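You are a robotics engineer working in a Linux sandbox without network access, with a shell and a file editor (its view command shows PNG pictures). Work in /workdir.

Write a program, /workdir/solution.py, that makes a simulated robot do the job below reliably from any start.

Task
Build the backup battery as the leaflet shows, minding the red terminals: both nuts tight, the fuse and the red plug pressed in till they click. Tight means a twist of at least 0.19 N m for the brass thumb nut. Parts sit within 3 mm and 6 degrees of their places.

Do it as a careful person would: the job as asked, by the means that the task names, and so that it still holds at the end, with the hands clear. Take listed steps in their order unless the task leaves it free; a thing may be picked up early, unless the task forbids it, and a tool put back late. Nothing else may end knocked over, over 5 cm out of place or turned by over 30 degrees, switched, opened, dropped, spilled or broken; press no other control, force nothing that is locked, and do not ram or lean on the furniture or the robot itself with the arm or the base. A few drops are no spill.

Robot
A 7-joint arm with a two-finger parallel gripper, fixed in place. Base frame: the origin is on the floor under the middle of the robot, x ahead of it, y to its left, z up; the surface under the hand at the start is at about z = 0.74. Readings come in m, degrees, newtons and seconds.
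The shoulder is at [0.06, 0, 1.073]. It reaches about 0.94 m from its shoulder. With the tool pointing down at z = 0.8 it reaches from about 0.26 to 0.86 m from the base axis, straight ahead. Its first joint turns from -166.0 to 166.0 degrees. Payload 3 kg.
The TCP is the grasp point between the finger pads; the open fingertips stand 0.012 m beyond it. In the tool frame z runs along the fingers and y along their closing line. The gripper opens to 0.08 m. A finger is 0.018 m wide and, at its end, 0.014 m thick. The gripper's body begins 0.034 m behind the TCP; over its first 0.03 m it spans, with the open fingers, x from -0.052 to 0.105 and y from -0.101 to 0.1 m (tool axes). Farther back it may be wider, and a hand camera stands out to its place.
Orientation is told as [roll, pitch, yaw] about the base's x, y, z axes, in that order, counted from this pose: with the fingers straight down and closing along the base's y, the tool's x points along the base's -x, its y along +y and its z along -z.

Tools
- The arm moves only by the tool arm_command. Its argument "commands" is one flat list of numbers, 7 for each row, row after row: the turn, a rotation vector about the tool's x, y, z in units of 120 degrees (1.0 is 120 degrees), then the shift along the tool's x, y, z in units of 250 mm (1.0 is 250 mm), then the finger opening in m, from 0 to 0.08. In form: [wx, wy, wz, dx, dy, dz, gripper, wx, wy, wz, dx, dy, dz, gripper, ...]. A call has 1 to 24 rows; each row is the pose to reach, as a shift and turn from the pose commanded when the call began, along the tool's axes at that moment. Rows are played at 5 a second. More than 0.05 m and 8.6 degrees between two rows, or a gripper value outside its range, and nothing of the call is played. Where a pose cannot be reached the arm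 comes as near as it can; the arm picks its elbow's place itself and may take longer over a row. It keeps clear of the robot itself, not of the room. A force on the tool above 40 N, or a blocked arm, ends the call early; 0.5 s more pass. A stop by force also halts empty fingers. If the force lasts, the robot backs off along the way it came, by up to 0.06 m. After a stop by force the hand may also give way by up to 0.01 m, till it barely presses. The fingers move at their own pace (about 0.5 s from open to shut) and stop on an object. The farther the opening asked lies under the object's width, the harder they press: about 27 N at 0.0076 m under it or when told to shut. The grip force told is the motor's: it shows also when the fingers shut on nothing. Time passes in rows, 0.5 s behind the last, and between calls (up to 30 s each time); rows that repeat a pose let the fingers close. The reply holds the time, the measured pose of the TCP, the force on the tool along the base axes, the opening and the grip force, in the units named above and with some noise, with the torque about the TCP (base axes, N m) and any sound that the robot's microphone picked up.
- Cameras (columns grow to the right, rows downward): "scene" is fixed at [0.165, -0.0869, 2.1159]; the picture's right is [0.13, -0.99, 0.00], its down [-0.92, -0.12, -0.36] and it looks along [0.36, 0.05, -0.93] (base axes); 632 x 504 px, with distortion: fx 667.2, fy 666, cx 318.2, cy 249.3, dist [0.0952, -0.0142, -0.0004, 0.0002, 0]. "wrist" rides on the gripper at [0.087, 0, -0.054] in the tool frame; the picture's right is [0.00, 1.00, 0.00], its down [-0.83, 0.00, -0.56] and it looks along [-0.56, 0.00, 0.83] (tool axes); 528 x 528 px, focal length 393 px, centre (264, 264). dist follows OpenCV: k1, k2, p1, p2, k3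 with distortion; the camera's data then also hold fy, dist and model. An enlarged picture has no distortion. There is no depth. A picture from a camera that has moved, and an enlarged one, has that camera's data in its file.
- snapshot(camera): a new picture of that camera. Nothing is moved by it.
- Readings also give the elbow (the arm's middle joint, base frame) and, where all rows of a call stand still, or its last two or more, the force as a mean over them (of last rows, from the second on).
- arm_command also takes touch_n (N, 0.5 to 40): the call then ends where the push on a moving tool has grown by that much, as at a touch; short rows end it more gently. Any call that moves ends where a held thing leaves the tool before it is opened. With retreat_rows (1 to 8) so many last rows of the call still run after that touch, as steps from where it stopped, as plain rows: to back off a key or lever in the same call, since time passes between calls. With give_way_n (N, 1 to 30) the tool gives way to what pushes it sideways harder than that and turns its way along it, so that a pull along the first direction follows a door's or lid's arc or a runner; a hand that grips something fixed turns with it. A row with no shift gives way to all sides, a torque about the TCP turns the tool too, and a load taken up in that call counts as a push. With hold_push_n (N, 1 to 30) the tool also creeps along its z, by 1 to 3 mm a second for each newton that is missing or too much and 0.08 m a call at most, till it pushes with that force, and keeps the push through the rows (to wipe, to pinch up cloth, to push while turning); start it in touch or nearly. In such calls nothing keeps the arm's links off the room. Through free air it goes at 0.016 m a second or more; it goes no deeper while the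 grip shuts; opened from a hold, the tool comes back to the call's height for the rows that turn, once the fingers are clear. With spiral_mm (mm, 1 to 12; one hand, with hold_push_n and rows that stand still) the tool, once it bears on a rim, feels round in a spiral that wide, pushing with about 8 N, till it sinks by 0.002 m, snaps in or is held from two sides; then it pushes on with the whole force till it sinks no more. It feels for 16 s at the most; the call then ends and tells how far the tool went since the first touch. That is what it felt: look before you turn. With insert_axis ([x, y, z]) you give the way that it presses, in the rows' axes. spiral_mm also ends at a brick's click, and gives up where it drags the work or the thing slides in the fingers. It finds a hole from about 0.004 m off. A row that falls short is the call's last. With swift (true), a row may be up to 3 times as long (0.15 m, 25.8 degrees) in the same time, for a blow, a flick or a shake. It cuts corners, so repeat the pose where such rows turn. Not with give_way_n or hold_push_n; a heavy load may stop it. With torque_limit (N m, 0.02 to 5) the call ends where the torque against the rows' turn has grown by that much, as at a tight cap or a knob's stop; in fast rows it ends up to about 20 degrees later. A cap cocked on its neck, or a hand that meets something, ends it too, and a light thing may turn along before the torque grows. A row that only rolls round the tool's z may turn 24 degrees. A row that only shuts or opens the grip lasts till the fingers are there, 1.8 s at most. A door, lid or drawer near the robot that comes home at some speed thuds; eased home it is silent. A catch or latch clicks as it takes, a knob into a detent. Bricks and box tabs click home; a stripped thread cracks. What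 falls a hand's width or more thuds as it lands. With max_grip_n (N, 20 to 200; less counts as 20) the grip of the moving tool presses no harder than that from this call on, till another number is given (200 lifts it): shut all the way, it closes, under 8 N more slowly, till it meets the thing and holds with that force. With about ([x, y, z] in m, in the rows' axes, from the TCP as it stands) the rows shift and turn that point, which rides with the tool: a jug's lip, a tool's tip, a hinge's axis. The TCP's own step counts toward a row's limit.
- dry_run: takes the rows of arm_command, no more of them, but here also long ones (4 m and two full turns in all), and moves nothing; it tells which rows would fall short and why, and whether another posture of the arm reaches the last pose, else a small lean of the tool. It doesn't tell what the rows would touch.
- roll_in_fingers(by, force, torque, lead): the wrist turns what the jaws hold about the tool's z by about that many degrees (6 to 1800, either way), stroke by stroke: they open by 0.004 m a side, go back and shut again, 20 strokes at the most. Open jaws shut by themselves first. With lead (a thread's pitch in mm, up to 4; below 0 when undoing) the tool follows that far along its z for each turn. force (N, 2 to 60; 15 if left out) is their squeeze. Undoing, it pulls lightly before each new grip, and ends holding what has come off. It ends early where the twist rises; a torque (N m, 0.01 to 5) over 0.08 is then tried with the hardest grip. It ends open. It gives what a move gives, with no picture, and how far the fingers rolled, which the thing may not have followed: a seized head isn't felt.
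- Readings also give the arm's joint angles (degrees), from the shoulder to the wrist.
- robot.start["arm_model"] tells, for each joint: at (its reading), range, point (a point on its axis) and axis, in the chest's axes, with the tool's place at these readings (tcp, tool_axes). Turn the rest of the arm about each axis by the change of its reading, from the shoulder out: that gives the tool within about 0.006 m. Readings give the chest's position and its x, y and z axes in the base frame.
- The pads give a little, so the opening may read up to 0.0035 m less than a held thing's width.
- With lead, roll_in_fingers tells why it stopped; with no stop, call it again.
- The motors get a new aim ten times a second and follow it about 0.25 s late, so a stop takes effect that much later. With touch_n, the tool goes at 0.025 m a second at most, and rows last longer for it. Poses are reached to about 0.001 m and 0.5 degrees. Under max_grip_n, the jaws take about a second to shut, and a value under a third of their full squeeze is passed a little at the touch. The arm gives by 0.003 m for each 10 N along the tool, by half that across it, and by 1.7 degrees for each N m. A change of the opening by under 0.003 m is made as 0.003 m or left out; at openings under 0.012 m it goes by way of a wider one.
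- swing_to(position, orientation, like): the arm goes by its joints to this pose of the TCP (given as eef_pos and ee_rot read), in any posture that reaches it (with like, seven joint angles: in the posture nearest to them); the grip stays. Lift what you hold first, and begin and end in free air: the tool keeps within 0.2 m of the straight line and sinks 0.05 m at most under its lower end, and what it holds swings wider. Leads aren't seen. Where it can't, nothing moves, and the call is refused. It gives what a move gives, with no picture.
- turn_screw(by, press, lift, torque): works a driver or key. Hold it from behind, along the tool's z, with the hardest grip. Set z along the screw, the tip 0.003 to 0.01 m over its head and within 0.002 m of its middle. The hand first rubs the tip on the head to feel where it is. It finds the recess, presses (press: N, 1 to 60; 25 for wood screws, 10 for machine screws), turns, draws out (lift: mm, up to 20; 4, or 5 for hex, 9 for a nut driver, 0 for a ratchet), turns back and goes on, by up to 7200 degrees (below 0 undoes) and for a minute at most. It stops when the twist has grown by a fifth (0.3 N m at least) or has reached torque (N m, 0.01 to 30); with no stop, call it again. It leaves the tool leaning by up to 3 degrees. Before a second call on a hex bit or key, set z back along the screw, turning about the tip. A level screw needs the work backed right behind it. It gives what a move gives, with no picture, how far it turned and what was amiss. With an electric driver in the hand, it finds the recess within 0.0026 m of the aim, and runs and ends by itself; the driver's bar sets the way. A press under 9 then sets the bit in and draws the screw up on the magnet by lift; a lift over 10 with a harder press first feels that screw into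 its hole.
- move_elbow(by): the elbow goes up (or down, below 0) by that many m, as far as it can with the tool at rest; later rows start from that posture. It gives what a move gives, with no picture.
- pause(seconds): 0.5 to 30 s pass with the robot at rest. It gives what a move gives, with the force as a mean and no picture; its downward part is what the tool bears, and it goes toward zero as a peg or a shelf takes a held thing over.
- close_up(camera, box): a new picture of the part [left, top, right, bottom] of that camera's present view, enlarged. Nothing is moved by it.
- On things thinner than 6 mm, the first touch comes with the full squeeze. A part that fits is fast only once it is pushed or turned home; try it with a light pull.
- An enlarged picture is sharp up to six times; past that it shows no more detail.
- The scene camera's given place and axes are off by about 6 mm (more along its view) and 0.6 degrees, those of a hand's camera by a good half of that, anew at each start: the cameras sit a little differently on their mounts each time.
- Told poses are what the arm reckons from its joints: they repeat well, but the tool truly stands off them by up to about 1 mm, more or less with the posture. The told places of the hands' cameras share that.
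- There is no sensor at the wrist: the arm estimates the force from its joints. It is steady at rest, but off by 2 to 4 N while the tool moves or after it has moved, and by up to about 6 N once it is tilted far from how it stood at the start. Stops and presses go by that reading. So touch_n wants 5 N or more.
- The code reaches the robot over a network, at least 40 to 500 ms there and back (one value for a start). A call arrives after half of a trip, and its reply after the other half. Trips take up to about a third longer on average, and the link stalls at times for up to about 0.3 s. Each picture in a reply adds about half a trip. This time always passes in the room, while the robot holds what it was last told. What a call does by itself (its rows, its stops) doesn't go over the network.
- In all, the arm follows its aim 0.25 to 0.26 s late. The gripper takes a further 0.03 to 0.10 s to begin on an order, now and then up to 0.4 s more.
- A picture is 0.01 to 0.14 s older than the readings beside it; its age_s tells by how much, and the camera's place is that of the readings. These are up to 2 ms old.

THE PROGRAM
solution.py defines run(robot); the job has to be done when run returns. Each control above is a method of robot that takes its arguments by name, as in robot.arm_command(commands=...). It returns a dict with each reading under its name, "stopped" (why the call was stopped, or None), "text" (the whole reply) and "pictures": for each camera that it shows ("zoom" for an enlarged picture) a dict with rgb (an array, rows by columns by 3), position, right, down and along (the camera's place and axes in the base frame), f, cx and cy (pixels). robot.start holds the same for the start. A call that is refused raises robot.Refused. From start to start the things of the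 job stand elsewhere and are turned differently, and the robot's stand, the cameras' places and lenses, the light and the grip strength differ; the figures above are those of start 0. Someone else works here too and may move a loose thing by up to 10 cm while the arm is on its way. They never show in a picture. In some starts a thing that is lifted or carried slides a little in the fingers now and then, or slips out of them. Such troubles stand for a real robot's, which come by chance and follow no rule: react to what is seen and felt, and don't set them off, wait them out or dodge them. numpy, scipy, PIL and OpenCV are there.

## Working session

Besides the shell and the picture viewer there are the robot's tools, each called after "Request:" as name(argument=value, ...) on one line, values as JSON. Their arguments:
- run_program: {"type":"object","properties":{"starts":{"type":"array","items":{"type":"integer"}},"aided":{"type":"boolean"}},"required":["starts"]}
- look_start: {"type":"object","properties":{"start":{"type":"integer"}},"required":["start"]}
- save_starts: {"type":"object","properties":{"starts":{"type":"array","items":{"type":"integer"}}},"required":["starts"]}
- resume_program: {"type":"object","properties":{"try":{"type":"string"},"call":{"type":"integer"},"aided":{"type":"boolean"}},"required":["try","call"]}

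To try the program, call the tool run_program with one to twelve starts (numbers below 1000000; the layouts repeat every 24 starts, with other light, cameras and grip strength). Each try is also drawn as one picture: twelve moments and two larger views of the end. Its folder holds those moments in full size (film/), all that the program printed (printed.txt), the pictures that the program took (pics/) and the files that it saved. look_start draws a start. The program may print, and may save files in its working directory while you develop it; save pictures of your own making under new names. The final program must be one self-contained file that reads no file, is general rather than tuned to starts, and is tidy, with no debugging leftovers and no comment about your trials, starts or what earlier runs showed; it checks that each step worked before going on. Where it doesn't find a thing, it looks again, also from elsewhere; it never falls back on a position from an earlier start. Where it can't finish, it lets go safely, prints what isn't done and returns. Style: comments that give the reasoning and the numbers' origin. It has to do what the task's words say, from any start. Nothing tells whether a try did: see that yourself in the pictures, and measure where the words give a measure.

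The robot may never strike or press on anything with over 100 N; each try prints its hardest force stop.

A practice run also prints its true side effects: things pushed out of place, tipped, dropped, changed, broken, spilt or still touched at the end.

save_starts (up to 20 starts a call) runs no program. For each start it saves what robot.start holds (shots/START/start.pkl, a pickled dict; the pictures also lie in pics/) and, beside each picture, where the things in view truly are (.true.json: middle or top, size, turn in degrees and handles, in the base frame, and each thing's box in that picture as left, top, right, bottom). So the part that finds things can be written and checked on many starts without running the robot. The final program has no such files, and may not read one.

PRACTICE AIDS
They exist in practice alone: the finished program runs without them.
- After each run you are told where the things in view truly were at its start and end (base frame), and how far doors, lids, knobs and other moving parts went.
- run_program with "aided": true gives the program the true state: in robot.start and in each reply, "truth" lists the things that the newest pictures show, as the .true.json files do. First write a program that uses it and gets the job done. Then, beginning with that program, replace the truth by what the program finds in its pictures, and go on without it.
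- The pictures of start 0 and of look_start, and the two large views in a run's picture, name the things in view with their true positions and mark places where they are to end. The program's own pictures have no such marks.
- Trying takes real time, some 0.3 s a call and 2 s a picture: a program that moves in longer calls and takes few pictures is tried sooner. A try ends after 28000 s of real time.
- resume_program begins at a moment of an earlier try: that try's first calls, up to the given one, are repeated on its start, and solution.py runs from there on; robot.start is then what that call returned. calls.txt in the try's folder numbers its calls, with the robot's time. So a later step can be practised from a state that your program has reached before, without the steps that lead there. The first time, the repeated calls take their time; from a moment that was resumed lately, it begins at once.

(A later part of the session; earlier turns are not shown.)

```bash
cd /workdir; cat src/d_view.py src/e_search.py
```

```text
# ---------------------------------------------------------------- pictures

class Optics:
    """What all pictures of the hand camera share."""

    def __init__(self):
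        self.mount = np.eye(4)  # the camera's true pose in the axes of its told one
        self.white = None  # the colour of the table top


class View:
    """One picture of the hand camera. cover is what rode with the hand: the fingers and their load."""

    CELL = 2  # colours are judged on squares of this many pixels

    def __init__(self, picture, optics, cover=()):
        self.rgb, self.optics, self.cover = picture["rgb"], optics, list(cover)
        self.size = np.array(self.rgb.shape[1::-1])
        axes = np.array([picture["right"], picture["down"], picture["along"]], float).T
        self.told = pose(Rotation.from_matrix(axes).as_matrix(), picture["position"])
        self.f, self.middle = float(picture["f"]), np.array([picture["cx"], picture["cy"]], float)
        self.depth = self.claim = None

    @property
    def camera(self):
        return self.told @ self.optics.mount

    @property
    def eye(self):
        return self.camera[:3, 3]

    def pixels(self, local):
        """Points in the camera's axes -> pixels; a pixel's middle is at its number + 0.5."""
        return local[..., :2] / np.maximum(local[..., 2:], 1e-3) * self.f + self.middle

    def project(self, points):
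        return self.pixels(apply(inv(self.camera), points))

    def rays(self, uv):
        """Rays through pixels, in the base frame, scaled to unit depth."""
        xy = (np.asarray(uv, float) - self.middle) / self.f
        return np.concatenate([xy, np.ones_like(xy[..., :1])], -1) @ self.camera[:3, :3].T

    def inside(self, uv, border=0.0):
        return ((uv >= border) & (uv < self.size - border)).all(-1)

    @cached_property
    def likeness(self):
        """For each of the SURFACES, how much likelier each square is under it than at large: -1 to 1."""
        light = cv2.resize(self.rgb.astype(np.float32), tuple(self.size // self.CELL),
                           interpolation=cv2.INTER_AREA) / self.optics.white
        q = np.log(light + 0.05)
        x = np.stack([q[..., 0] - q[..., 1], q[..., 2] - q[..., 1], q.max(-1)], -1)
        densities = []
        for _, middle, spread, (uv, ul, vl) in SURFACES.values():
            root = np.linalg.cholesky(np.outer(spread, spread) * [[1, uv, ul], [uv, 1, vl], [ul, vl, 1]])
            densities.append((1 + (((x - middle) @ inv(root).T) ** 2).sum(-1) / 3) ** -3 / np.prod(np.diag(root)))
        mixture = np.tensordot([s[0] for s in SURFACES.values()], densities, 1)
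        return (np.clip(np.log(densities / mixture), -2, 2) / 2).astype(np.float32)

    def paint(self, things):
        """Note where the known things stand in the picture, and how well they explain it there."""
        self.depth = np.full(self.likeness.shape[1:], np.inf, np.float32)
        self.claim = np.zeros_like(self.depth)
        for thing in self.cover + list(things):
            self.add(thing)

    def add(self, thing):
        eye = apply(inv(thing.T), self.eye)
        for solid in thing.shape.solids:
            uv = self.project(apply(thing.T, solid.corners)) / self.CELL
            (u0, v0), (u1, v1) = np.clip([uv.min(0), uv.max(0) + 1], 0, self.depth.shape[::-1]).astype(int)
            if u1 > u0 and v1 > v0:
                grid = (np.stack(np.meshgrid(np.arange(u0, u1), np.arange(v0, v1)), -1) + 0.5) * self.CELL
                toward = self.rays(grid) @ (thing.T[:3, :3] @ solid.normals.T) + 1e-12
                t = (solid.offsets - solid.normals @ eye) / toward
                enter, leave = np.where(toward < 0, t, 0).max(-1), np.where(toward > 0, t, np.inf).min(-1)
                area = np.s_[v0:v1, u0:u1]
                front = (enter < leave) & (enter < self.depth[area])
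                self.depth[area][front] = enter[front]
                self.claim[area][front] = self.likeness[SURFACE_NUMBER[solid.colour]][area][front].clip(0)

    def lookup(self, local):
        """For points in the camera's axes: their squares' numbers, and which are in plain sight."""
        uv = self.pixels(local) / self.CELL
        rows, columns = self.depth.shape
        u, v = uv[..., 0], uv[..., 1]
        inside = (u >= 0) & (u < columns) & (v >= 0) & (v < rows)
        square = np.where(inside, v.astype(int) * columns + u.astype(int), 0)
        return square, inside & (local[..., 2] < self.depth.ravel()[square] + 3 * MM)

    @cached_property
    def smooth(self):
        # The root evens out the contrast between dark and bright parts.
        return cv2.GaussianBlur(np.sqrt((self.rgb.astype(np.float32) + 4) / 255), (0, 0), 0.8)

    def steps(self, uv, normal, reach, count=4):
        """The strongest colour steps on short lines through uv: their offsets (px) and strengths."""
        offsets = np.arange(-reach - 2, reach + 3.0)
        line = uv[:, None] + offsets[:, None] * normal[:, None] - 0.5
        profile = 0
        for aside in (-2, 0, 2):
            at = (line + aside * normal[:, None, ::-1] * (1, -1)).astype(np.float32)
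            profile = profile + cv2.remap(self.smooth, at[..., 0], at[..., 1], cv2.INTER_LINEAR,
                                          borderMode=cv2.BORDER_REPLICATE) / 3
        slope = np.linalg.norm(profile[:, 2:] - profile[:, :-2], axis=2)
        before, here, after = slope[:, :-2], slope[:, 1:-1], slope[:, 2:]
        peak = np.where((here > before) & (here >= after), here, 0)
        place = offsets[2:-2] + 0.5 * (before - after) / np.minimum(before - 2 * here + after, -1e-6)
        best = np.argsort(-peak, axis=1)[:, :count]
        return np.take_along_axis(place, best, 1), np.take_along_axis(peak, best, 1)


# ---------------------------------------------------------------- fitting edges

def hidden(points, eye, others):
    """Which points lie behind one of the other things."""
    result = np.zeros(len(points), bool)
    rays, distance = unit(points - eye), np.linalg.norm(points - eye, axis=1)
    for other in others:
        near = (np.linalg.norm(np.cross(rays, other.middle - eye), axis=1) < other.shape.radius) & ~result
        if near.any():
            depth = other.shape.cast(apply(inv(other.T), eye), rays[near] @ other.T[:3, :3])[0]
            result[near] = depth < distance[near] - MM
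    return result


class Outline:
    """The edges of a thing that one view should show, and the steps found within reach (m) of them."""

    FAINT = 0.02  # a step this small is about three times the pictures' grain

    def __init__(self, thing, view, reach, others, count=400):
        shape, T, self.view = thing.shape, thing.T, view
        self.scale = np.linalg.norm(thing.middle - view.eye) / view.f  # m per pixel
        self.points = np.zeros((0, 3))
        if not view.inside(view.project(thing.middle), -shape.radius / self.scale):
            return
        edge, share = shape.visible_edges(apply(inv(T), view.eye), max(3 * self.scale, 20 * shape.radius / count))
        world = apply(T, shape.edge_points(edge, share))
        keep = view.inside(view.project(world), 4)
        keep[keep] = ~hidden(world[keep], view.eye, view.cover + [o for o in others if o is not thing])
        if keep.sum() < 5:
            return
        self.edge, self.share = edge[keep], share[keep]
        self.points, self.uv = shape.edge_points(self.edge, self.share), view.project(world[keep])
        along = unit(shape.ends[self.edge, 1] - shape.ends[self.edge, 0])
        self.normal = unit(view.project(apply(T, self.points + along * 0.1 * MM)) - self.uv)[:, ::-1] * (1, -1)
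        self.found, strength = view.steps(self.uv, self.normal, int(np.clip(reach / self.scale, 3, 60)))
        strength = np.where(strength > 0.15 * strength[:, :1], strength, 0)
        self.strength = strength ** 2 / (strength ** 2 + (2 * self.FAINT) ** 2) * (strength > self.FAINT)
        self.strength *= self.colouring(thing)

    def colouring(self, thing):
        """How well the colours beside each step suit its edge, 0.2 to 1: where the thing lies they
        should be its own, but for glare, and beyond its outline they should be others."""
        view, shape = self.view, thing.shape
        expected, beside = [], []
        for aside in (-2.5, 2.5):
            rays = view.rays(self.uv + aside * self.normal) @ thing.T[:3, :3]
            depth, solid, _ = shape.cast(apply(inv(thing.T), view.eye), rays)
            expected.append(np.where(np.isfinite(depth), shape.layers[solid], -1)[:, None])
            at = self.uv[:, None] + (self.found[..., None] + aside) * self.normal[:, None]
            beside.append(np.clip(at // view.CELL, 0, view.size // view.CELL - 1).astype(int).T[::-1])
        fits = []
        for own, other, (v, u) in zip(expected, expected[::-1], beside):
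            fits.append(np.where(own >= 0, np.clip(0.85 + 0.5 * view.likeness[own, v.T, u.T], 0.45, 1),
                                 np.clip(1.2 - 0.75 * view.likeness[other, v.T, u.T], 0.45, 1)))
        return np.where(self.edge[:, None] < shape.n_solid_edges, fits[0] * fits[1], np.maximum(*fits))

    def moved(self, local):
        """How far (m) the edges have gone along their lines, with the thing at local in the camera's axes."""
        return ((self.view.pixels(apply(local, self.points)) - self.uv) * self.normal).sum(1) * self.scale

    def match(self, moved, spread):
        """The way (m) from each edge to its likeliest step, and the belief in that."""
        spread = max(spread, 0.7 * self.scale)
        way = self.found * self.scale - moved[:, None]
        belief = self.strength / (1 + (way / spread) ** 2 / 2) ** 2
        best = belief.argmax(1)[:, None]
        return np.take_along_axis(way, best, 1)[:, 0], np.take_along_axis(belief, best, 1)[:, 0]


# How far a fit may plausibly move a thing: turns (degrees), then shifts (mm).
ANYHOW = (15, 15, 15, 10, 10, 10)
ON_TABLE = (0.01, 0.01, 15, 10, 10, 0.01)
MOUNT_SLACK = (0.5, 0.5, 0.5, 4, 4, 4)  # as the camera's data are said to be off


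def adjust(things, views, others, spreads, slack, axes=np.eye(3), calibrate=False):
    """Move the things till their edges lie on those in the views, from coarse spreads (mm) to fine.
    slack counts along the axes. With calibrate the camera's mount is fitted too.
    Returns for each thing the share of its edges that were found."""
    optics = views[0].optics
    slack = np.reshape([MOUNT_SLACK if calibrate else (1e-6,) * 6] + [slack] * len(things), (-1, 2, 3))
    stiffness = (slack * [[np.pi / 180], [MM]]).ravel() ** -2.0
    x = np.zeros(len(stiffness))
    mount = optics.mount
    pivots = [pose(axes, thing.middle) for thing in things]
    rest = [inv(pivot) @ thing.T for pivot, thing in zip(pivots, things)]
    probes = [nudge(e) for e in np.eye(6) * 1e-5]
    for spread in np.array(spreads) * MM:
        terms = []
        for (i, thing), view in itertools.product(enumerate(things), views):
            outline = Outline(thing, view, 3 * spread, others)
            if len(outline.points):
                C, A = inv(view.camera), pivots[i] @ nudge(x[6 * i + 6:6 * i + 12])
                J = [outline.moved(inv(p) @ C @ thing.T) for p in probes]
                J += [outline.moved(C @ A @ p @ rest[i]) for p in probes]
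                # Neighbouring edge points err alike, so one view counts as 30 points at most.
                weight = min(1, 30 / len(outline.points)) / ((0.2 * MM) ** 2 + (0.6 * outline.scale) ** 2)
                terms.append((i, outline, np.array(J).T / 1e-5, np.r_[0:6, 6 * i + 6:6 * i + 12], weight))
        for _ in range(4):
            H, b, beliefs = np.diag(stiffness), -stiffness * x, [[np.zeros(10)] for _ in things]
            for i, outline, J, columns, weight in terms:
                way, belief = outline.match(outline.moved(inv(outline.view.camera) @ things[i].T), spread)
                H[np.ix_(columns, columns)] += weight * J.T @ (J * belief[:, None])
                b[columns] += weight * J.T @ (belief * way)
                beliefs[i].append(belief)
            x += np.linalg.solve(H, b)
            optics.mount = mount @ nudge(x[:6]) if calibrate else mount
            for i, thing in enumerate(things):
                thing.T = pivots[i] @ nudge(x[6 * i + 6:6 * i + 12]) @ rest[i]
    return [float(np.concatenate(b).mean()) for b in beliefs]


# ---------------------------------------------------------------- finding things

def agreement(shape, poses, views, rivals=1.0):
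    """For each pose, the area (m^2, over the views) whose colours speak for it less the area that
    speaks against it, and the whole area that would show. What the things painted into the views
    explain is taken off, unless rivals is 0."""
    points, layer, shown = shape.patches
    score, area = np.zeros(len(poses)), np.zeros(len(poses))
    for view in views:
        local = inv(view.camera) @ poses
        R, t = local[:, :3, :3], local[:, :3, 3]
        toward = -((R @ shape.centre + t)[:, None] @ R)[:, 0]
        placed = points @ R.transpose(0, 2, 1) + t[:, None]
        square, seen = view.lookup(placed)
        nearness = placed[..., 2].mean() / placed[..., 2].clip(0.02)  # what is nearer covers more pixels
        weight = shown[(toward @ DIRECTIONS.T).argmax(1)] * seen * nearness ** 2
        fit = view.likeness.ravel()[layer * view.depth.size + square] - rivals * view.claim.ravel()[square]
        score += (weight * fit.clip(-1)).sum(1)
        area += weight.sum(1)
    return score, area


def nearest_views(views, point, count):
    """The views that show the point from nearest by, as far as it is in plain sight."""
    def merit(view):
        local = apply(inv(view.camera), point + 25 * MM * spiral(12))
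        return view.lookup(local)[1].mean() ** 2 * view.f / np.linalg.norm(local[0])
    return sorted(views, key=merit, reverse=True)[:count]


def leads(shape, views, grid, allowed):
    """Places in the grid, best first, where all views that see them show the shape's main colour."""
    _, layers, shown = shape.patches
    layer = (np.bincount(layers, shown.sum(0), len(SURFACES)) / np.sqrt([s[0] for s in SURFACES.values()])).argmax()
    votes, voters = np.zeros(grid.shape[:3]), np.full(grid.shape[:3], 0.7)
    for view in views:
        square, seen = view.lookup(apply(inv(view.camera), grid))
        votes += seen * (view.likeness[layer] - view.claim).clip(0).ravel()[square]
        voters += seen
    step = grid[1, 0, 0, 0] - grid[0, 0, 0, 0]
    evidence = ndimage.gaussian_filter((votes / voters) ** 2, max(0.6, 0.2 * shape.radius / step), mode="constant")
    evidence *= allowed
    peaks = (evidence == ndimage.maximum_filter(evidence, 2 * int(0.7 * shape.radius / step) + 1)) & (evidence > 0.02)
    return grid[peaks][np.argsort(-evidence[peaks])]


def laid(shape, R, xy, lift):
    """Poses with these turns, the middle over xy and the lowest point lift above the table."""
    height = TABLE + lift - (R[:, 2] @ shape.tips.T).min(1)
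    return pose(R, np.column_stack([xy, height]) - R @ shape.centre)


def search(shape, views, lead, rng, rests):
    """Poses near the lead that the colours agree with, best first: random poses on the rests to begin
    with, then the best ten, of as many rests as may be, are each improved by ever smaller changes."""
    n, chains, brood = 1500, 10, 30
    rest = rng.integers(len(rests), size=n)
    R = turn(rng.uniform(-np.pi, np.pi, (n, 1)) * UP) @ rests[rest]
    xy = lead[:2] + rng.normal(size=(n, 2)) * 0.25 * shape.radius
    lift = (lead[2] - TABLE + (R[:, 2] @ shape.tips.T).min(1) + rng.normal(size=n) * 5 * MM).clip(0)
    lift *= rng.random(n) < 0.3
    order = np.argsort(-agreement(shape, laid(shape, R, xy, lift), views)[0])[:150]
    repeats = np.tril(rest[order] == rest[order, None]).sum(1)
    best = order[np.argsort(repeats, kind="stable")[:chains]]
    for size in np.geomspace(1, 0.1, 14):
        R, xy, lift = (np.repeat(a[best], brood, 0) for a in (R, xy, lift))
        change = rng.normal(size=(len(R), 6)) * size * (rng.random((len(R), 6)) < (0.3, 0.3, 0.7, 0.7, 0.7, 0.3))
        change[::brood] = 0
        R = turn(change[:, :3] * 0.3) @ R
        xy, lift = xy + change[:, 3:5] * 0.2 * shape.radius, (lift + change[:, 5] * 0.2 * shape.radius).clip(0)
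        score = agreement(shape, laid(shape, R, xy, lift), views)[0]
        best = score.reshape(chains, brood).argmax(1) + brood * np.arange(chains)
    return laid(shape, R, xy, lift)[best[np.argsort(-score[best])]]


def search_held(load, views, tool, rng):
    """Poses of a part between the pads that the colours agree with, best first. It may have slid
    along them and swivelled round the closing line."""
    chains, brood, scale = 6, 40, (0.25, 5 * MM, 7 * MM)

    def poses(x):
        slid = pose(turn(x[:, :1] * (0, 1, 0)), x[:, 1:2] * (1, 0, 0) + x[:, 2:] * UP)
        return tool @ shift(z=6 * MM) @ slid @ shift(z=-6 * MM) @ inv(tool) @ load.T

    low, high = (-1, -12 * MM, -8 * MM), (1, 12 * MM, 20 * MM)  # farther, and the pads would have lost it
    x = (rng.normal(size=(1500, 3)) * scale * (1.6, 1, 1) + (0, 0, 4 * MM)).clip(low, high)
    x = x[np.argsort(-agreement(load.shape, poses(x), views)[0])[:chains]]
    for size in np.geomspace(0.5, 0.05, 8):
        change = rng.normal(size=(chains * brood, 3)) * scale * size
        change[::brood] = 0
        x = (np.repeat(x, brood, 0) + change).clip(low, high)
        score = agreement(load.shape, poses(x), views)[0].reshape(chains, brood)
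        x = x[score.argmax(1) + brood * np.arange(chains)]
    return poses(x[np.argsort(-score.max(1))])


def rested(thing, rests):
    """The pose of the thing put flat on the table on the nearest of its rests, and the turn that takes."""
    up = rests[(rests[:, 2] @ thing.T[2, :3]).argmax(), 2]
    R = tipping(thing.T[:3, :3] @ up, UP) @ thing.T[:3, :3]
    return laid(thing.shape, R[None], thing.middle[None, :2], 0)[0], angle_between(up, thing.T[2, :3])


def settle(thing, views, others, rests, spreads):
    """Fit the thing's edges, freely and, if that may be so, as lying flat on the table.
    Returns the share of its edges that were found."""
    free = adjust([thing], views, others, spreads, ANYHOW)[0]
    T, tilt = rested(thing, rests)
    if tilt < 25 and thing.lift < 5 * MM:
        flat = thing.at(T)
        found = adjust([flat], views, [o for o in others if o is not thing], spreads[-3:], ON_TABLE)[0]
        if found > 0.93 * free:
            thing.T = flat.T
            return found
    return free


def white_of(views):
    """The table top fills most of the pictures and is their brightest wide surface."""
    pixels = np.concatenate([view.rgb[::4, ::4].reshape(-1, 3) for view in views]).astype(np.float32)
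    low, high = np.percentile(pixels[:, 1], (65, 95))
    return np.median(pixels[(pixels[:, 1] >= low) & (pixels[:, 1] <= high)], 0)


def table_margin(views, places):
    """How far inside the table's outline each of a grid of places lies."""
    votes = np.zeros(places.shape[:2])
    for view in views:
        square, seen = view.lookup(apply(inv(view.camera), places))
        bare = view.likeness[[SURFACE_NUMBER["table"], SURFACE_NUMBER["shadow"]]].max(0).ravel()[square] > -0.1
        votes += seen * np.where(bare, 1, -1)
    regions = ndimage.label(ndimage.binary_opening(votes > 0, iterations=2))[0]
    top = regions == np.bincount(regions[regions > 0]).argmax()
    sides = ConvexHull(places[top][:, :2]).equations
    return -(places[..., :2] @ sides[:, :2].T + sides[:, 2]).max(-1)


def landmarks(views):
    """Points in space that two of the views both show."""
    sift, features, points = cv2.SIFT_create(1500), [], [np.zeros((0, 3))]
    for view in views:
        keys, looks = sift.detectAndCompute(cv2.cvtColor(view.rgb, cv2.COLOR_RGB2GRAY), None)
        if len(keys) > 2:
            features.append((view.eye, unit(view.rays([np.add(k.pt, 0.5) for k in keys])), looks))
    for (a, rays_a, looks_a), (b, rays_b, looks_b) in itertools.combinations(features, 2):
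        pairs = [(m.queryIdx, m.trainIdx) for m, second in cv2.BFMatcher().knnMatch(looks_a, looks_b, k=2)
                 if m.distance < 0.8 * second.distance]
        i, j = np.array(pairs, int).reshape(-1, 2).T
        u, v = rays_a[i], rays_b[j]
        n = np.cross(u, v)
        s, t = ((np.cross(b - a, w) * n).sum(1, keepdims=True) / ((n * n).sum(1, keepdims=True) + 1e-12)
                for w in (v, u))
        meet = (np.linalg.norm(a + s * u - b - t * v, axis=1) < 6 * MM) & (np.linalg.norm(n, axis=1) > 0.14)
        points.append((a + s * u)[meet & (np.minimum(s, t)[:, 0] > 0.1)])
    return np.concatenate(points)


def find_leaflet(views):
    """The leaflet, an A3 card that leans back by 30 degrees, from the print on it; None if it isn't seen."""
    points = landmarks(views)
    points = points[(points[:, 2] > TABLE + 0.015) & (points[:, 2] < TABLE + 0.27)]
    if len(points) < 20:
        return None
    attitudes = turn(np.radians(np.arange(0, 360, 0.5))[:, None] * UP) @ rx(-30)
    depths = np.sort(attitudes[:, :, 1] @ points.T, axis=1)
    counts = np.array([np.searchsorted(d, d + 8 * MM) - np.arange(len(d)) for d in depths])
    k, first = np.unravel_index(counts.argmax(), counts.shape)
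    if counts[k, first] < 20:
        return None
    R, local = attitudes[k], points @ attitudes[k]
    local = local[np.abs(local[:, 1] - depths[k, first] - 4 * MM) < 4.1 * MM]
    left, right = np.percentile(local[:, 0], (1, 99))
    middle = R @ ((left + right) / 2, np.median(local[:, 1]), 0)
    # The print spans 385 mm; what wasn't seen of it may lie on either side. The stand is behind the card.
    width = 425 + max(0, 385 - (right - left) / MM)
    return Thing("leaflet", Shape([block("table", 0, 29, width, 60, 0, 305)]),
                 pose(R, middle + R[:, 2] * (TABLE - middle[2]) / R[2, 2]))
```

```bash
cd /workdir; cat src/f_hand.py src/g_arm.py
```

```text
# ---------------------------------------------------------------- the hand and its clearance
# In mm and in the tool's axes, from the robot's description and from pictures of the hand.

PAD_MIDDLE, PAD_HALF, TIP = 2.8, 9, 12
FINGER = Shape([block("black", 0, 7.25, 18, 14.5, -6.5, TIP), block("white", 0, 18.5, 21, 16, -34.5, -23.5),
                block("white", 0, -4.5, 21, 9, -20, 0).moved(pose(rx(32), (0, 15.5 * MM, -6.5 * MM)))])
PALM = Shape([block("white", 0, 0, 41, 202, -52, -34.5), block("white", 0, 0, 50, 204, -80, -52),
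              block("white", 0, 0, 64, 204, -127, -80), block("black", -36, 0, 32, 36, -85, -46),
              block("black", 0, 0, 26, 26, -13, 13).moved(pose(ry(-34), (0.093, 0, -0.067))),  # the camera
              block("black", 0, 0, 64, 22, -7, 7).moved(pose(ry(-21), (0.054, 0, -0.085))),  # its strut
              peg("white", 0, 0, 180, -152, -112), peg("white", 0, 0, 130, -280, -152)])
TABLE_TOP = Thing("table", Shape([block("table", 0, 0, 3000, 3000, -100, 0)]), shift(z=TABLE))
FAR = 30 * MM  # clearances are told up to this


def fingers(T, opening):
    return [Thing("finger", FINGER, T @ pose(rz(a)) @ shift(y=opening / 2)) for a in (0, 180)]


def hand(opening):
    return fingers(np.eye(4), opening) + [Thing("palm", PALM, np.eye(4))]


def placed_boxes(boxes, T):
    boxes = boxes @ np.swapaxes(T[..., None, :3, :3], -1, -2)
    boxes[..., 0, :] += T[..., None, :3, 3]
    return boxes


def boxes_of(things):
    return np.concatenate([placed_boxes(thing.shape.boxes, thing.T) for thing in things])


def clearance(poses, moving, fixed, sweep=(0, 0, 0), far=FAR):
    """For each pose, the least gap between the moving things (given in its axes), swept along a
    line, and the fixed ones. Two boxes and a sweep are apart along a normal of two of their edges."""
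    poses = np.reshape(poses, (-1, 4, 4))
    sweep = np.broadcast_to(sweep, (len(poses), 3)) / 2
    moving, fixed = boxes_of(moving), boxes_of(fixed)
    first, second = np.triu_indices(7, 1)
    result = np.full(len(poses), far)
    for start in range(0, len(poses), 200):
        a, s = placed_boxes(moving, poses[start:start + 200]), sweep[start:start + 200]
        a[:, :, 0] += s[:, None]
        reach_a, reach_b = np.abs(a[:, :, 1:]).sum(2) + np.abs(s)[:, None] + far, np.abs(fixed[:, 1:]).sum(1)
        around = ((fixed[:, 0] - reach_b < (a[:, :, 0] + reach_a).max((0, 1)))
                  & (fixed[:, 0] + reach_b > (a[:, :, 0] - reach_a).min((0, 1)))).all(1)
        b, reach_b = fixed[around], reach_b[around]
        i, j, k = np.nonzero((np.abs(a[:, :, None, 0] - b[:, 0]) < reach_a[:, :, None] + reach_b).all(-1))
        edges = np.concatenate([a[i, j, 1:], b[k, 1:], s[i, None]], 1)
        normals = np.cross(edges[:, first], edges[:, second])
        length = np.linalg.norm(normals, axis=2)
        gaps = np.abs(normals @ (a[i, j, 0] - b[k, 0])[..., None])[..., 0]
        gaps -= np.abs(normals @ edges.transpose(0, 2, 1)).sum(2)
        np.minimum.at(result, start + i, np.where(length > 1e-10, gaps / (length + 1e-20), -1).max(1))
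    return result


# ---------------------------------------------------------------- grips
# For each part, the pairs of faces that the pads can take: the turn about the part's z from its y
# to the closing line, the width, the faces' breadth, their lower and upper ends, the heights to
# aim at (all mm), and a cost for the less handy pairs.

FACES = {
    "cell": [(0, 56, 27, 0, 87, (76, 55), 0), (90, 27, 56, 0, 87, (76, 50), 1)],
    "divider": [(0, 16, 2.6, 77, 100, (90,), 0), (90, 2.6, 16, 60, 100, (90,), 1), (0, 55, 2.6, 0, 75, (62,), 2)],
    "link": [(90, 14, 14, 5, 25, (16, 18), 0), (0, 14, 14, 5, 25, (16,), 0)],
    "lid": [(90, 12, 46, 17, 40, (31,), 0), (0, 48, 12, 17, 40, (31,), 0.3), (0, 70, 40, 0, 16, (8,), 3)],
    "nut": [(a, 25, 12, 4, 17, (10,), 0) for a in (0, 45, 90, 135)],
    "fuse": [(0, 29, 9, 11, 31, (22,), 0), (90, 9, 27, 11, 31, (23,), 0.3)],
    "plug": [(0, 30, 7, 17, 36.5, (27,), 0), (90, 7, 28, 17, 36.5, (28,), 0.3)],
}


class Grips:
    """Tool poses in a part's axes, with the width between the pads and a cost."""

    def __init__(self, poses, widths, costs):
        self.poses, self.widths, self.costs = np.array(poses), np.array(widths), np.array(costs)


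def grips_on(name):
    """All round each pair of faces in steps of 6 degrees, with the pads on the middle or off it."""
    pad = np.array([(x, 0, z + PAD_MIDDLE) for x in np.linspace(-8.5, 8.5, 18) for z in np.linspace(-8.5, 8.5, 18)])
    part = [Thing(name, SHAPES[name], np.eye(4))]
    poses, widths, costs = [], [], []
    for spin, width, breadth, low, high, heights, extra in FACES[name]:
        full = min(breadth, 2 * PAD_HALF) * min(high - low, 2 * PAD_HALF)
        found = []
        for flip, lean, height, back, aside in itertools.product(
                (0, 180), range(-180, 180, 6), heights, (0, 3, 6), (0, -4, 4, -7, 7, -9.5, 9.5)):
            R = ry(lean) @ rz(flip) @ DOWN
            p = np.array([aside, 0, height]) - R[:, 2] * (PAD_MIDDLE + back)
            x, _, z = (pad @ R.T + p).T
            touching = (np.abs(x) < breadth / 2) & (z > low) & (z < high)
            share = min(1, touching.sum() / full)
            # Off the middle only where the part lies low and the tool has to lean over it, and for
            # the links, whose seats are close to the studs.
            low_lying = back == 0 and breadth < 15 and 20 < lean * np.sign(aside) < 160
            if share > 0.22 and (aside == 0 or low_lying or name == "link" and abs(aside) == 4 and abs(lean) < 20):
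                cost = 1.5 * (1 - share) + 0.05 * (back + abs(aside)) + 0.02 * abs(heights[0] - height) + extra
                found.append((pose(rz(spin)) @ pose(R, p * MM), cost))
        free = clearance([T for T, _ in found], hand((width + 4) * MM), part, far=2 * MM) > 1 * MM
        for T, cost in itertools.compress(found, free):
            poses.append(T)
            widths.append(width * MM)
            costs.append(cost)
    return Grips(poses, widths, costs)


# ---------------------------------------------------------------- moving the arm

class Setback(Exception):
    """Something went amiss that a new look and a new try may mend."""


class Arm:
    GUARD = 10  # N: clear of the 2 to 6 N by which the force is misjudged in motion

    def __init__(self, robot):
        self.robot, self.state, self.kin = robot, robot.start, Kinematics(robot.start)
        self.aim, self.asked = self.T, min(self.opening, 0.08)  # the pose and the opening last commanded
        self.tip = np.zeros(3)  # the point, in the tool's axes, whose place matters most

    @property
    def T(self):
        return pose(Rotation.from_euler("xyz", self.state["ee_rot"], degrees=True).as_matrix() @ DOWN,
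                    self.state["eef_pos"])

    @property
    def q(self):
        return np.array(self.state["joint angles"], float)

    @property
    def opening(self):
        return float(self.state["opening"])

    def call(self, control, aim=None, **arguments):
        """Work one of the robot's controls. Tells whether it ran through without a stop."""
        try:
            self.state = getattr(self.robot, control)(**arguments)
        except self.robot.Refused as refusal:
            raise Setback(f"{control} was refused: {refusal}") from None
        self.aim = self.T if aim is None or self.state["stopped"] else aim
        return not self.state["stopped"]

    def play(self, origin, poses, **options):
        """One row for each pose; origin stands for the pose last commanded."""
        for first in range(0, len(poses), 24):
            local = inv(origin) @ np.array(poses[first:first + 24])
            rows = np.column_stack([np.degrees(rotvec_of(local[:, :3, :3])) / 120, local[:, :3, 3] / 0.25,
                                    np.full(len(local), self.asked)])
            origin = origin @ local[-1]
            if not self.call("arm_command", origin, commands=rows.ravel().tolist(), **options):
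                return False
        return True

    def move(self, *goals, step=0.03, **options):
        """Straight from goal to goal, at step (m) a row. The arm stays up to 1 mm off its aim, partly
        by chance and partly for good, so each move takes out 0.6 of what the last one left at the tip."""
        distance, angle = gap(self.aim, self.T)
        origin = self.T
        if distance < 3 * MM and angle < 0.6:
            origin = shift(*0.6 * (apply(self.T, self.tip) - apply(self.aim, self.tip))) @ self.aim
        poses = [origin]
        for goal in goals:
            start = poses[-1]
            distance, angle = gap(start, goal)
            n = int(max(distance / step, angle / 7)) + 1
            poses += [between(start, goal, (k + 1) / n) for k in range(n)]
        return self.play(origin, poses[1:], **options)

    def feel(self, *goals, force=GUARD):
        """Like move, but slowly, and ending at a touch."""
        return self.move(*goals, step=0.01, touch_n=force)

    def swing(self, T, q):
        return self.call("swing_to", T, position=T[:3, 3].tolist(), like=q.tolist(),
                         orientation=Rotation.from_matrix(T[:3, :3] @ DOWN).as_euler("xyz", degrees=True).tolist())

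    def set_jaws(self, opening):
        self.asked = float(np.clip(opening, 0, 0.08))
        self.play(self.aim, [self.aim] * 3)
```

```bash
cd /workdir; cat src/h_bench.py
```

```text
# ---------------------------------------------------------------- what stands where

class Bench:
    """The things on the table, kept up to date from the hand camera, and the ways between them."""

    def __init__(self, arm):
        self.arm, self.optics, self.rng = arm, Optics(), np.random.default_rng(0)
        self.things = []  # all but the held one
        self.built = []  # those of them that make up the battery so far, the frame first
        self.held = self.in_hand = None
        self.load_edges = 1.0  # the share of the held part's edges that were last found
        pictures = arm.robot.start["pictures"]
        self.lens = View(pictures["wrist"], self.optics)
        self.camera = inv(arm.T) @ self.lens.told
        # The fixed camera is aimed at the work, so it tells in which direction to look.
        eye, along = (np.array(pictures["scene"][key], float) for key in ("position", "along"))
        self.ahead = pose(rz(heading(eye + along * (TABLE - eye[2]) / along[2])))
        self.places = apply(self.ahead, np.stack(np.meshgrid(
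            np.arange(0.15, 1.1, 0.007), np.arange(-0.7, 0.7, 0.007), [TABLE], indexing="ij"), -1)[:, :, 0])
        self.margin = None  # how far inside the table's edge the places lie

    def named(self, name):
        return [thing for thing in self.things if thing.name == name]

    def obstacles(self, *ignored):
        return [TABLE_TOP] + [thing for thing in self.things if thing not in ignored]

    def distance_to(self, thing):
        """From each of the places to the thing's footprint."""
        sides = ConvexHull(thing.corners[:, :2]).equations
        return (self.places[..., :2] @ sides[:, :2].T + sides[:, 2]).max(-1)

    def carried(self):
        return hand(self.arm.opening) + ([self.held.at(self.in_hand)] if self.held else [])

    # ---- getting about

    def loft(self, T, q, floor):
        """The way up from T till nothing hangs lower than floor over the table: straight up as far as
        the arm reaches, then drawn in toward the robot. Returns two poses and the last one's posture."""
        rise = max(0, TABLE + floor - min(apply(T, thing.corners)[:, 2].min() for thing in self.carried()))
        straight = pose(p=np.linspace(rise, 0, 12)[:, None] * UP) @ T
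        drawn = pose(p=rise * UP - np.arange(0, 0.3, 0.02)[:, None] * unit(T[:3, 3] * (1, 1, 0))) @ T
        first = straight[self.arm.kin.solve(straight, q)[1].argmax()]
        postures, reached = self.arm.kin.solve(drawn, q, relax=0.2)
        return first, drawn[reached.argmax()], postures[reached.argmax()]

    def clear_between(self, *poses):
        poses = np.array(poses)
        return clearance(poses[:-1], self.carried(), self.obstacles(), np.diff(poses[:, :3, 3], axis=0)).min() > 0

    def travel(self, T, q):
        """Up, across by the joints, and down to T: as low as leaves 25 mm of room all the way."""
        arm = self.arm
        distance, angle = gap(arm.T, T)
        if distance < 0.06 and angle < 15 and np.abs(arm.q - q).max() < 40 and self.clear_between(arm.T, T):
            return self.go(T)
        for floor, detour in ((0.13, 0), (0.19, 0), (0.25, 0), (0.25, 0.1), (0.3, 0.15)):
            (a0, a1, qa), (b0, b1, qb) = self.loft(arm.T, arm.q, floor), self.loft(T, q, floor)
            stops = [(b1, qb)]
            if detour:
                half = arm.kin.forward((qa + qb) / 2)[0][0]
                half[:3, 3] = unit(half[:3, 3] * (1, 1, 0)) * (0.62 - detour) + UP * max(a1[2, 3], b1[2, 3])
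                postures, reached = arm.kin.solve(half, (qa + qb) / 2)
                stops = [(half, postures[0])] * int(reached[0]) + stops
            corners = [qa] + [posture for _, posture in stops]
            way = arm.kin.forward(np.concatenate([np.linspace(*leg, 30) for leg in itertools.pairwise(corners)]))[0]
            if clearance(way, self.carried(), self.obstacles()).min() < 25 * MM or not self.clear_between(b1, b0, T):
                continue
            if gap(arm.T, a1)[0] > 5 * MM:
                self.go(a0, a1)
            try:
                swung = all(arm.swing(*stop) for stop in stops)
            except Setback:
                continue
            self.check_hold()
            if swung:
                return self.go(b0, T)
        raise Setback("no free way")

    def go(self, *goals):
        done = self.arm.move(*goals)
        self.check_hold()
        if not done:
            raise Setback(f"stopped on the way: {self.arm.state['stopped']}")

    def check_hold(self):
        """Shut fingers that have closed up have lost their part. It is looked for once it lies still."""
        if self.held and self.arm.opening < 0.3 * self.held.shape.size.min():
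            part = self.release()
            part.T = shift(z=-part.lift) @ part.T
            self.arm.set_jaws(0.06)
            self.recover(part)
            raise Setback(f"the {part.name} slipped out of the fingers")

    def release(self):
        """Count the held part among the things on the table again."""
        part, part.T = self.held, self.arm.T @ self.in_hand
        self.things.append(part)
        self.held, self.arm.tip = None, np.zeros(3)
        return part

    # ---- taking pictures

    def look(self, *details, wide=True):
        """A picture from where the hand is, and enlarged ones round each of the sets of points."""
        T, robot, side = self.arm.T, self.arm.robot, self.lens.size[0]
        cover = fingers(T, self.arm.opening)
        pictures = [robot.snapshot(camera="wrist")["pictures"]["wrist"]] if wide else []
        for points in details:
            uv = self.lens.pixels(apply(inv(T @ self.camera @ self.optics.mount), points)).clip(0, side)
            size = np.clip(np.ptp(uv, axis=0).max() * 1.1 + 30, side / 5, side)
            corner = np.clip((uv.min(0) + uv.max(0) - size) / 2, 0, side - size)
            if size < 0.8 * side or not pictures:
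                box = np.r_[corner, corner + size].clip(0, side).tolist()
                pictures.append(robot.close_up(camera="wrist", box=box)["pictures"]["zoom"])
        return [View(picture, self.optics, cover) for picture in pictures]

    def vantage(self, point, distance, views=(), lowest=0.0):
        """Go where the camera has the point in plain sight, from another side than the views had."""
        R = np.array([rz(yaw) @ ry(lean) @ DOWN for yaw in range(0, 360, 20) for lean in (-12, 4, 20)] * 2)
        sight = self.camera[:3, :3] @ unit((0, -0.15, 1))  # above the picture's middle, clear of the fingers
        ranges = np.repeat((distance, distance + 0.07), len(R) // 2)
        eyes = point - R @ sight * ranges[:, None]
        poses = pose(R, eyes - R @ self.camera[:3, 3])
        q, usable = self.arm.kin.postures(poses)
        usable &= (clearance(poses, self.carried(), self.obstacles()) > 28 * MM) & (poses[:, 2, 3] > TABLE + lowest)
        if not usable.any():
            raise Setback("no place to look from")
        others = [thing for thing in self.things if np.linalg.norm(thing.middle - point) > 15 * MM]
        cost = np.abs(q - self.arm.q).max(1) / 200 + 10 * ranges + 1000 * ~usable
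        for k in np.nonzero(usable)[0]:
            cost[k] += 4 * hidden(point + 12 * MM * DIRECTIONS[:100:8], eyes[k], others).mean()
            cost[k] -= min([angle_between(eyes[k] - point, view.eye - point) for view in views] + [50]) / 25
        self.travel(poses[cost.argmin()], q[cost.argmin()])

    def sweep(self):
        """Pictures of the whole working area, on two arcs well above the leaflet's top (1 m)."""
        views = []
        for radius, height, lean, order in ((0.5, 1.17, 14, 1), (0.68, 1.14, 8, -1)):
            for azimuth in range(-40, 41, 20)[::order]:
                T = self.ahead @ pose(rz(azimuth)) @ pose(ry(lean) @ DOWN, (radius, 0, height))
                q, reached = self.arm.kin.postures(T)
                if reached[0]:
                    self.travel(T, q[0])
                    views += self.look()
        return views

    # ---- finding things

    def paint(self, views, *ignored):
        for view in views:
            view.paint(thing for thing in self.things if thing not in ignored)

    def locate(self, thing, views, lead, rests, guesses=(), spreads=(3, 2, 1.2)):
        """Give the thing the best pose near the lead. Returns how well the colours (-1 to 1) and the
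        edges (0 to 1) bear that out. The views have to be painted without it."""
        poses = list(guesses)
        for T in search(thing.shape, views, lead, self.rng, rests):
            if len(poses) < 4 and all(gap(T, other)[1] > 40 for other in poses):
                poses.append(T)
        others, results = [other for other in self.things if other is not thing], []
        for T in poses:
            trial = thing.at(T)
            edges = settle(trial, views, others, rests, spreads)
            score, area = (a[0] for a in agreement(thing.shape, trial.T[None], views))
            results.append((edges * score, score / (area + 1e-9), edges, trial.T))
        _, colours, edges, thing.T = max(results, key=lambda result: result[0])
        return colours, edges

    def seek(self, thing, views, rests):
        """Look for the thing anywhere on the table or on the battery. The views have to be painted."""
        ceiling = np.where(self.margin > 0.02, 0.06, 0)
        if self.built:
            ceiling[self.distance_to(self.built[0]) < 0.01] = 0.2
        heights = np.arange(0.007, ceiling.max(), 0.014)
        finds = []
        for lead in leads(thing.shape, views, self.places[:, :, None] + heights[:, None] * UP, heights < ceiling[..., None])[:5]:
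            thing.views = nearest_views(views, lead, 4)
            colours, edges = self.locate(thing, thing.views, lead, rests)
            if colours > 0.2 and edges > 0.25:
                finds.append((colours * edges, thing.T, thing.views))
                if colours > 0.5 and edges > 0.38:
                    break
        if finds:
            _, thing.T, thing.views = max(finds, key=lambda find: find[0])
            for view in views:
                view.add(thing)
        return bool(finds)

    def gather(self, views, *names):
        for name in names:
            thing = Thing(name, SHAPES[name], np.eye(4))
            if self.seek(thing, views, RESTS[name]):
                self.things.append(thing)

    def survey(self):
        """Find everything. Large things come first, so that their pixels can't pass for small ones."""
        views = self.sweep()
        self.optics.white = white_of(views)
        self.things = [find_leaflet(views)]
        self.paint(views)
        self.margin = table_margin(views, self.places)
        self.gather(views, "frame", *["cell"] * 4)
        self.built = self.named("frame")
        views += self.calibrate(views)
        self.things[0] = find_leaflet(views) or self.things[0]
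        self.paint(views)
        # The dividers hide each other and their rack, so all four are looked for as one.
        pieces = [Thing("rack", SHAPES["rack"], np.eye(4))] + [Thing("divider", SHAPES["divider"], T) for T in RACK_SLOTS]
        whole = Thing("rack", joined(pieces, np.eye(4)), np.eye(4))
        if self.seek(whole, views, STANDING):
            for piece in pieces:
                piece.T, piece.views = whole.T @ piece.T, list(whole.views)
            self.things += pieces
        self.gather(views, "lid", "fuse", "plug", *["link"] * 3, "stand", "rail", "holder", "nut", "nut")

    def calibrate(self, views):
        """Fit the camera's mount: only with the right one does the frame stand still from all sides."""
        frame, close = self.built[0], []
        for _ in range(5):
            self.vantage(frame.middle, 0.3, close, lowest=0.22)
            close += self.look()
        marks = [frame] + self.named("cell")
        for thing in marks:
            thing.T = rested(thing, RESTS[thing.name])[0]
        adjust(marks, close + views, self.things, (4, 2.5, 1.5, 1, 0.7), ON_TABLE, calibrate=True)
        frame.views = close
        return close

    # ---- keeping up to date

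    def shows(self, thing, views):
        """How well the painted views' colours bear the thing out, -1 to 1; None if they hardly see it."""
        score, area = (a[0] for a in agreement(thing.shape, thing.T[None], views, rivals=0))
        return score / area if area > 0.4 * np.median(thing.shape.patches[2].sum(1)) else None

    def recover(self, thing):
        """Find a thing that isn't where it was: look round its old place, then everywhere."""
        if thing in self.built:
            thing = Thing("battery", joined(self.built, self.built[0].T), self.built[0].T)
        old, sought = thing.T, self.built if thing.name == "battery" else [thing]
        views = []
        for everywhere in (False, True):
            if everywhere:
                views = self.sweep()
            else:
                for _ in range(3):
                    self.vantage(apply(old, thing.shape.centre), 0.36, views, lowest=0.2)
                    views += self.look()
            self.paint(views, *sought)
            if self.seek(thing, views, RESTS.get(thing.name, STANDING)):
                if thing.name == "battery":
                    self.shift_battery(thing.T)
                return
        thing.T = old
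        raise Setback(f"the {thing.name} is nowhere to be seen")

    def shift_battery(self, T):
        change = T @ inv(self.built[0].T)
        for thing in self.built:
            thing.T = change @ thing.T

    def check_around(self, view, *ignored):
        """Someone may have moved things: whatever the view should show and doesn't is looked for."""
        self.paint([view])
        for thing in self.things:
            if thing.name != "leaflet" and thing not in self.built[1:] + list(ignored):
                fit = self.shows(thing, [view])
                if fit is not None and fit < 0:
                    self.recover(thing)
                    raise Setback(f"a {thing.name} had been moved")

    def inspect(self, part):
        """Fit a loose part closely from where the hand hovers."""
        views, old = self.look(part.corners), part.T
        self.check_around(views[0], part)
        self.paint(views + part.views, part)
        settle(part, views, self.things, RESTS[part.name], (4, 2, 1))
        if (self.shows(part, views) or -1) < 0.15:
            part.T = old
            self.recover(part)
            raise Setback(f"the {part.name} had been moved")
        part.views = views + (part.views[:3] if gap(old, part.T)[0] < 4 * MM else [])
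        self.fit = self.locate(part, part.views, part.middle, RESTS[part.name], [part.T], (2, 1.2, 0.7))
        part.T = min((part.T @ twin for twin in TWINS[part.name]), key=lambda T: gap(T, old)[1])

    def sight_load(self, views):
        """Fit the held part in the fingers. The pads square it up, but it may slide and swivel on them:
        unless it shows as well as before and in the same place, it is sought from other poses too."""
        T = self.arm.T
        load = self.held.at(T @ self.in_hand)

        def fit(start, *coarse):
            trial = load.at(start)
            if coarse:
                adjust([trial], views, self.things, coarse, (1.5, 8, 2, 5, 0.8, 5), T[:3, :3])
            return adjust([trial], views, self.things, (1.5, 0.8, 0.5), (1, 2, 1.5, 1.5, 0.6, 1.5), T[:3, :3])[0], trial.T

        self.paint(views)
        edges, found = fit(load.T)
        if edges < 0.93 * self.load_edges or gap(found, load.T)[0] > 1.5 * MM:
            fits = [fit(shift(z=-drop * MM) @ load.T) for drop in range(3, 19, 3)] + [fit(load.T, 3, 2)]
            fits += [fit(start, 3, 2) for start in search_held(load, views, T, self.rng)[:3]]
            best = max(fits, key=lambda result: result[0])
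            if best[0] > 1.06 * edges:
                edges, found = best
        self.load_edges, load.T = edges, found
        self.in_hand = inv(T) @ load.T
        self.arm.tip = self.in_hand[:3, 3]
        for view in views:
            view.cover.append(load)

    def sight_battery(self, views, seat):
        """Fit the frame and the parts that the seat goes by. The slack in height and tilt takes up the
        arm's own error in this posture, so that the fit is true as seen from the hand."""
        frame = self.built[0]
        fitted = frame.at(rested(frame, STANDING)[0])
        others = [thing for thing in self.things if thing is not frame]
        edges = adjust([fitted], views, others, (3, 1.5, 0.8, 0.5), (0.15, 0.15, 5, 5, 5, 0.6))[0]
        self.shift_battery(fitted.T)
        self.fit = [edges]
        for k in seat.on:
            if k:
                self.fit += adjust([self.built[k]], views, self.things, (1, 0.6, 0.4), (0.3, 0.3, 0.7, 0.6, 0.6, 0.3))
```

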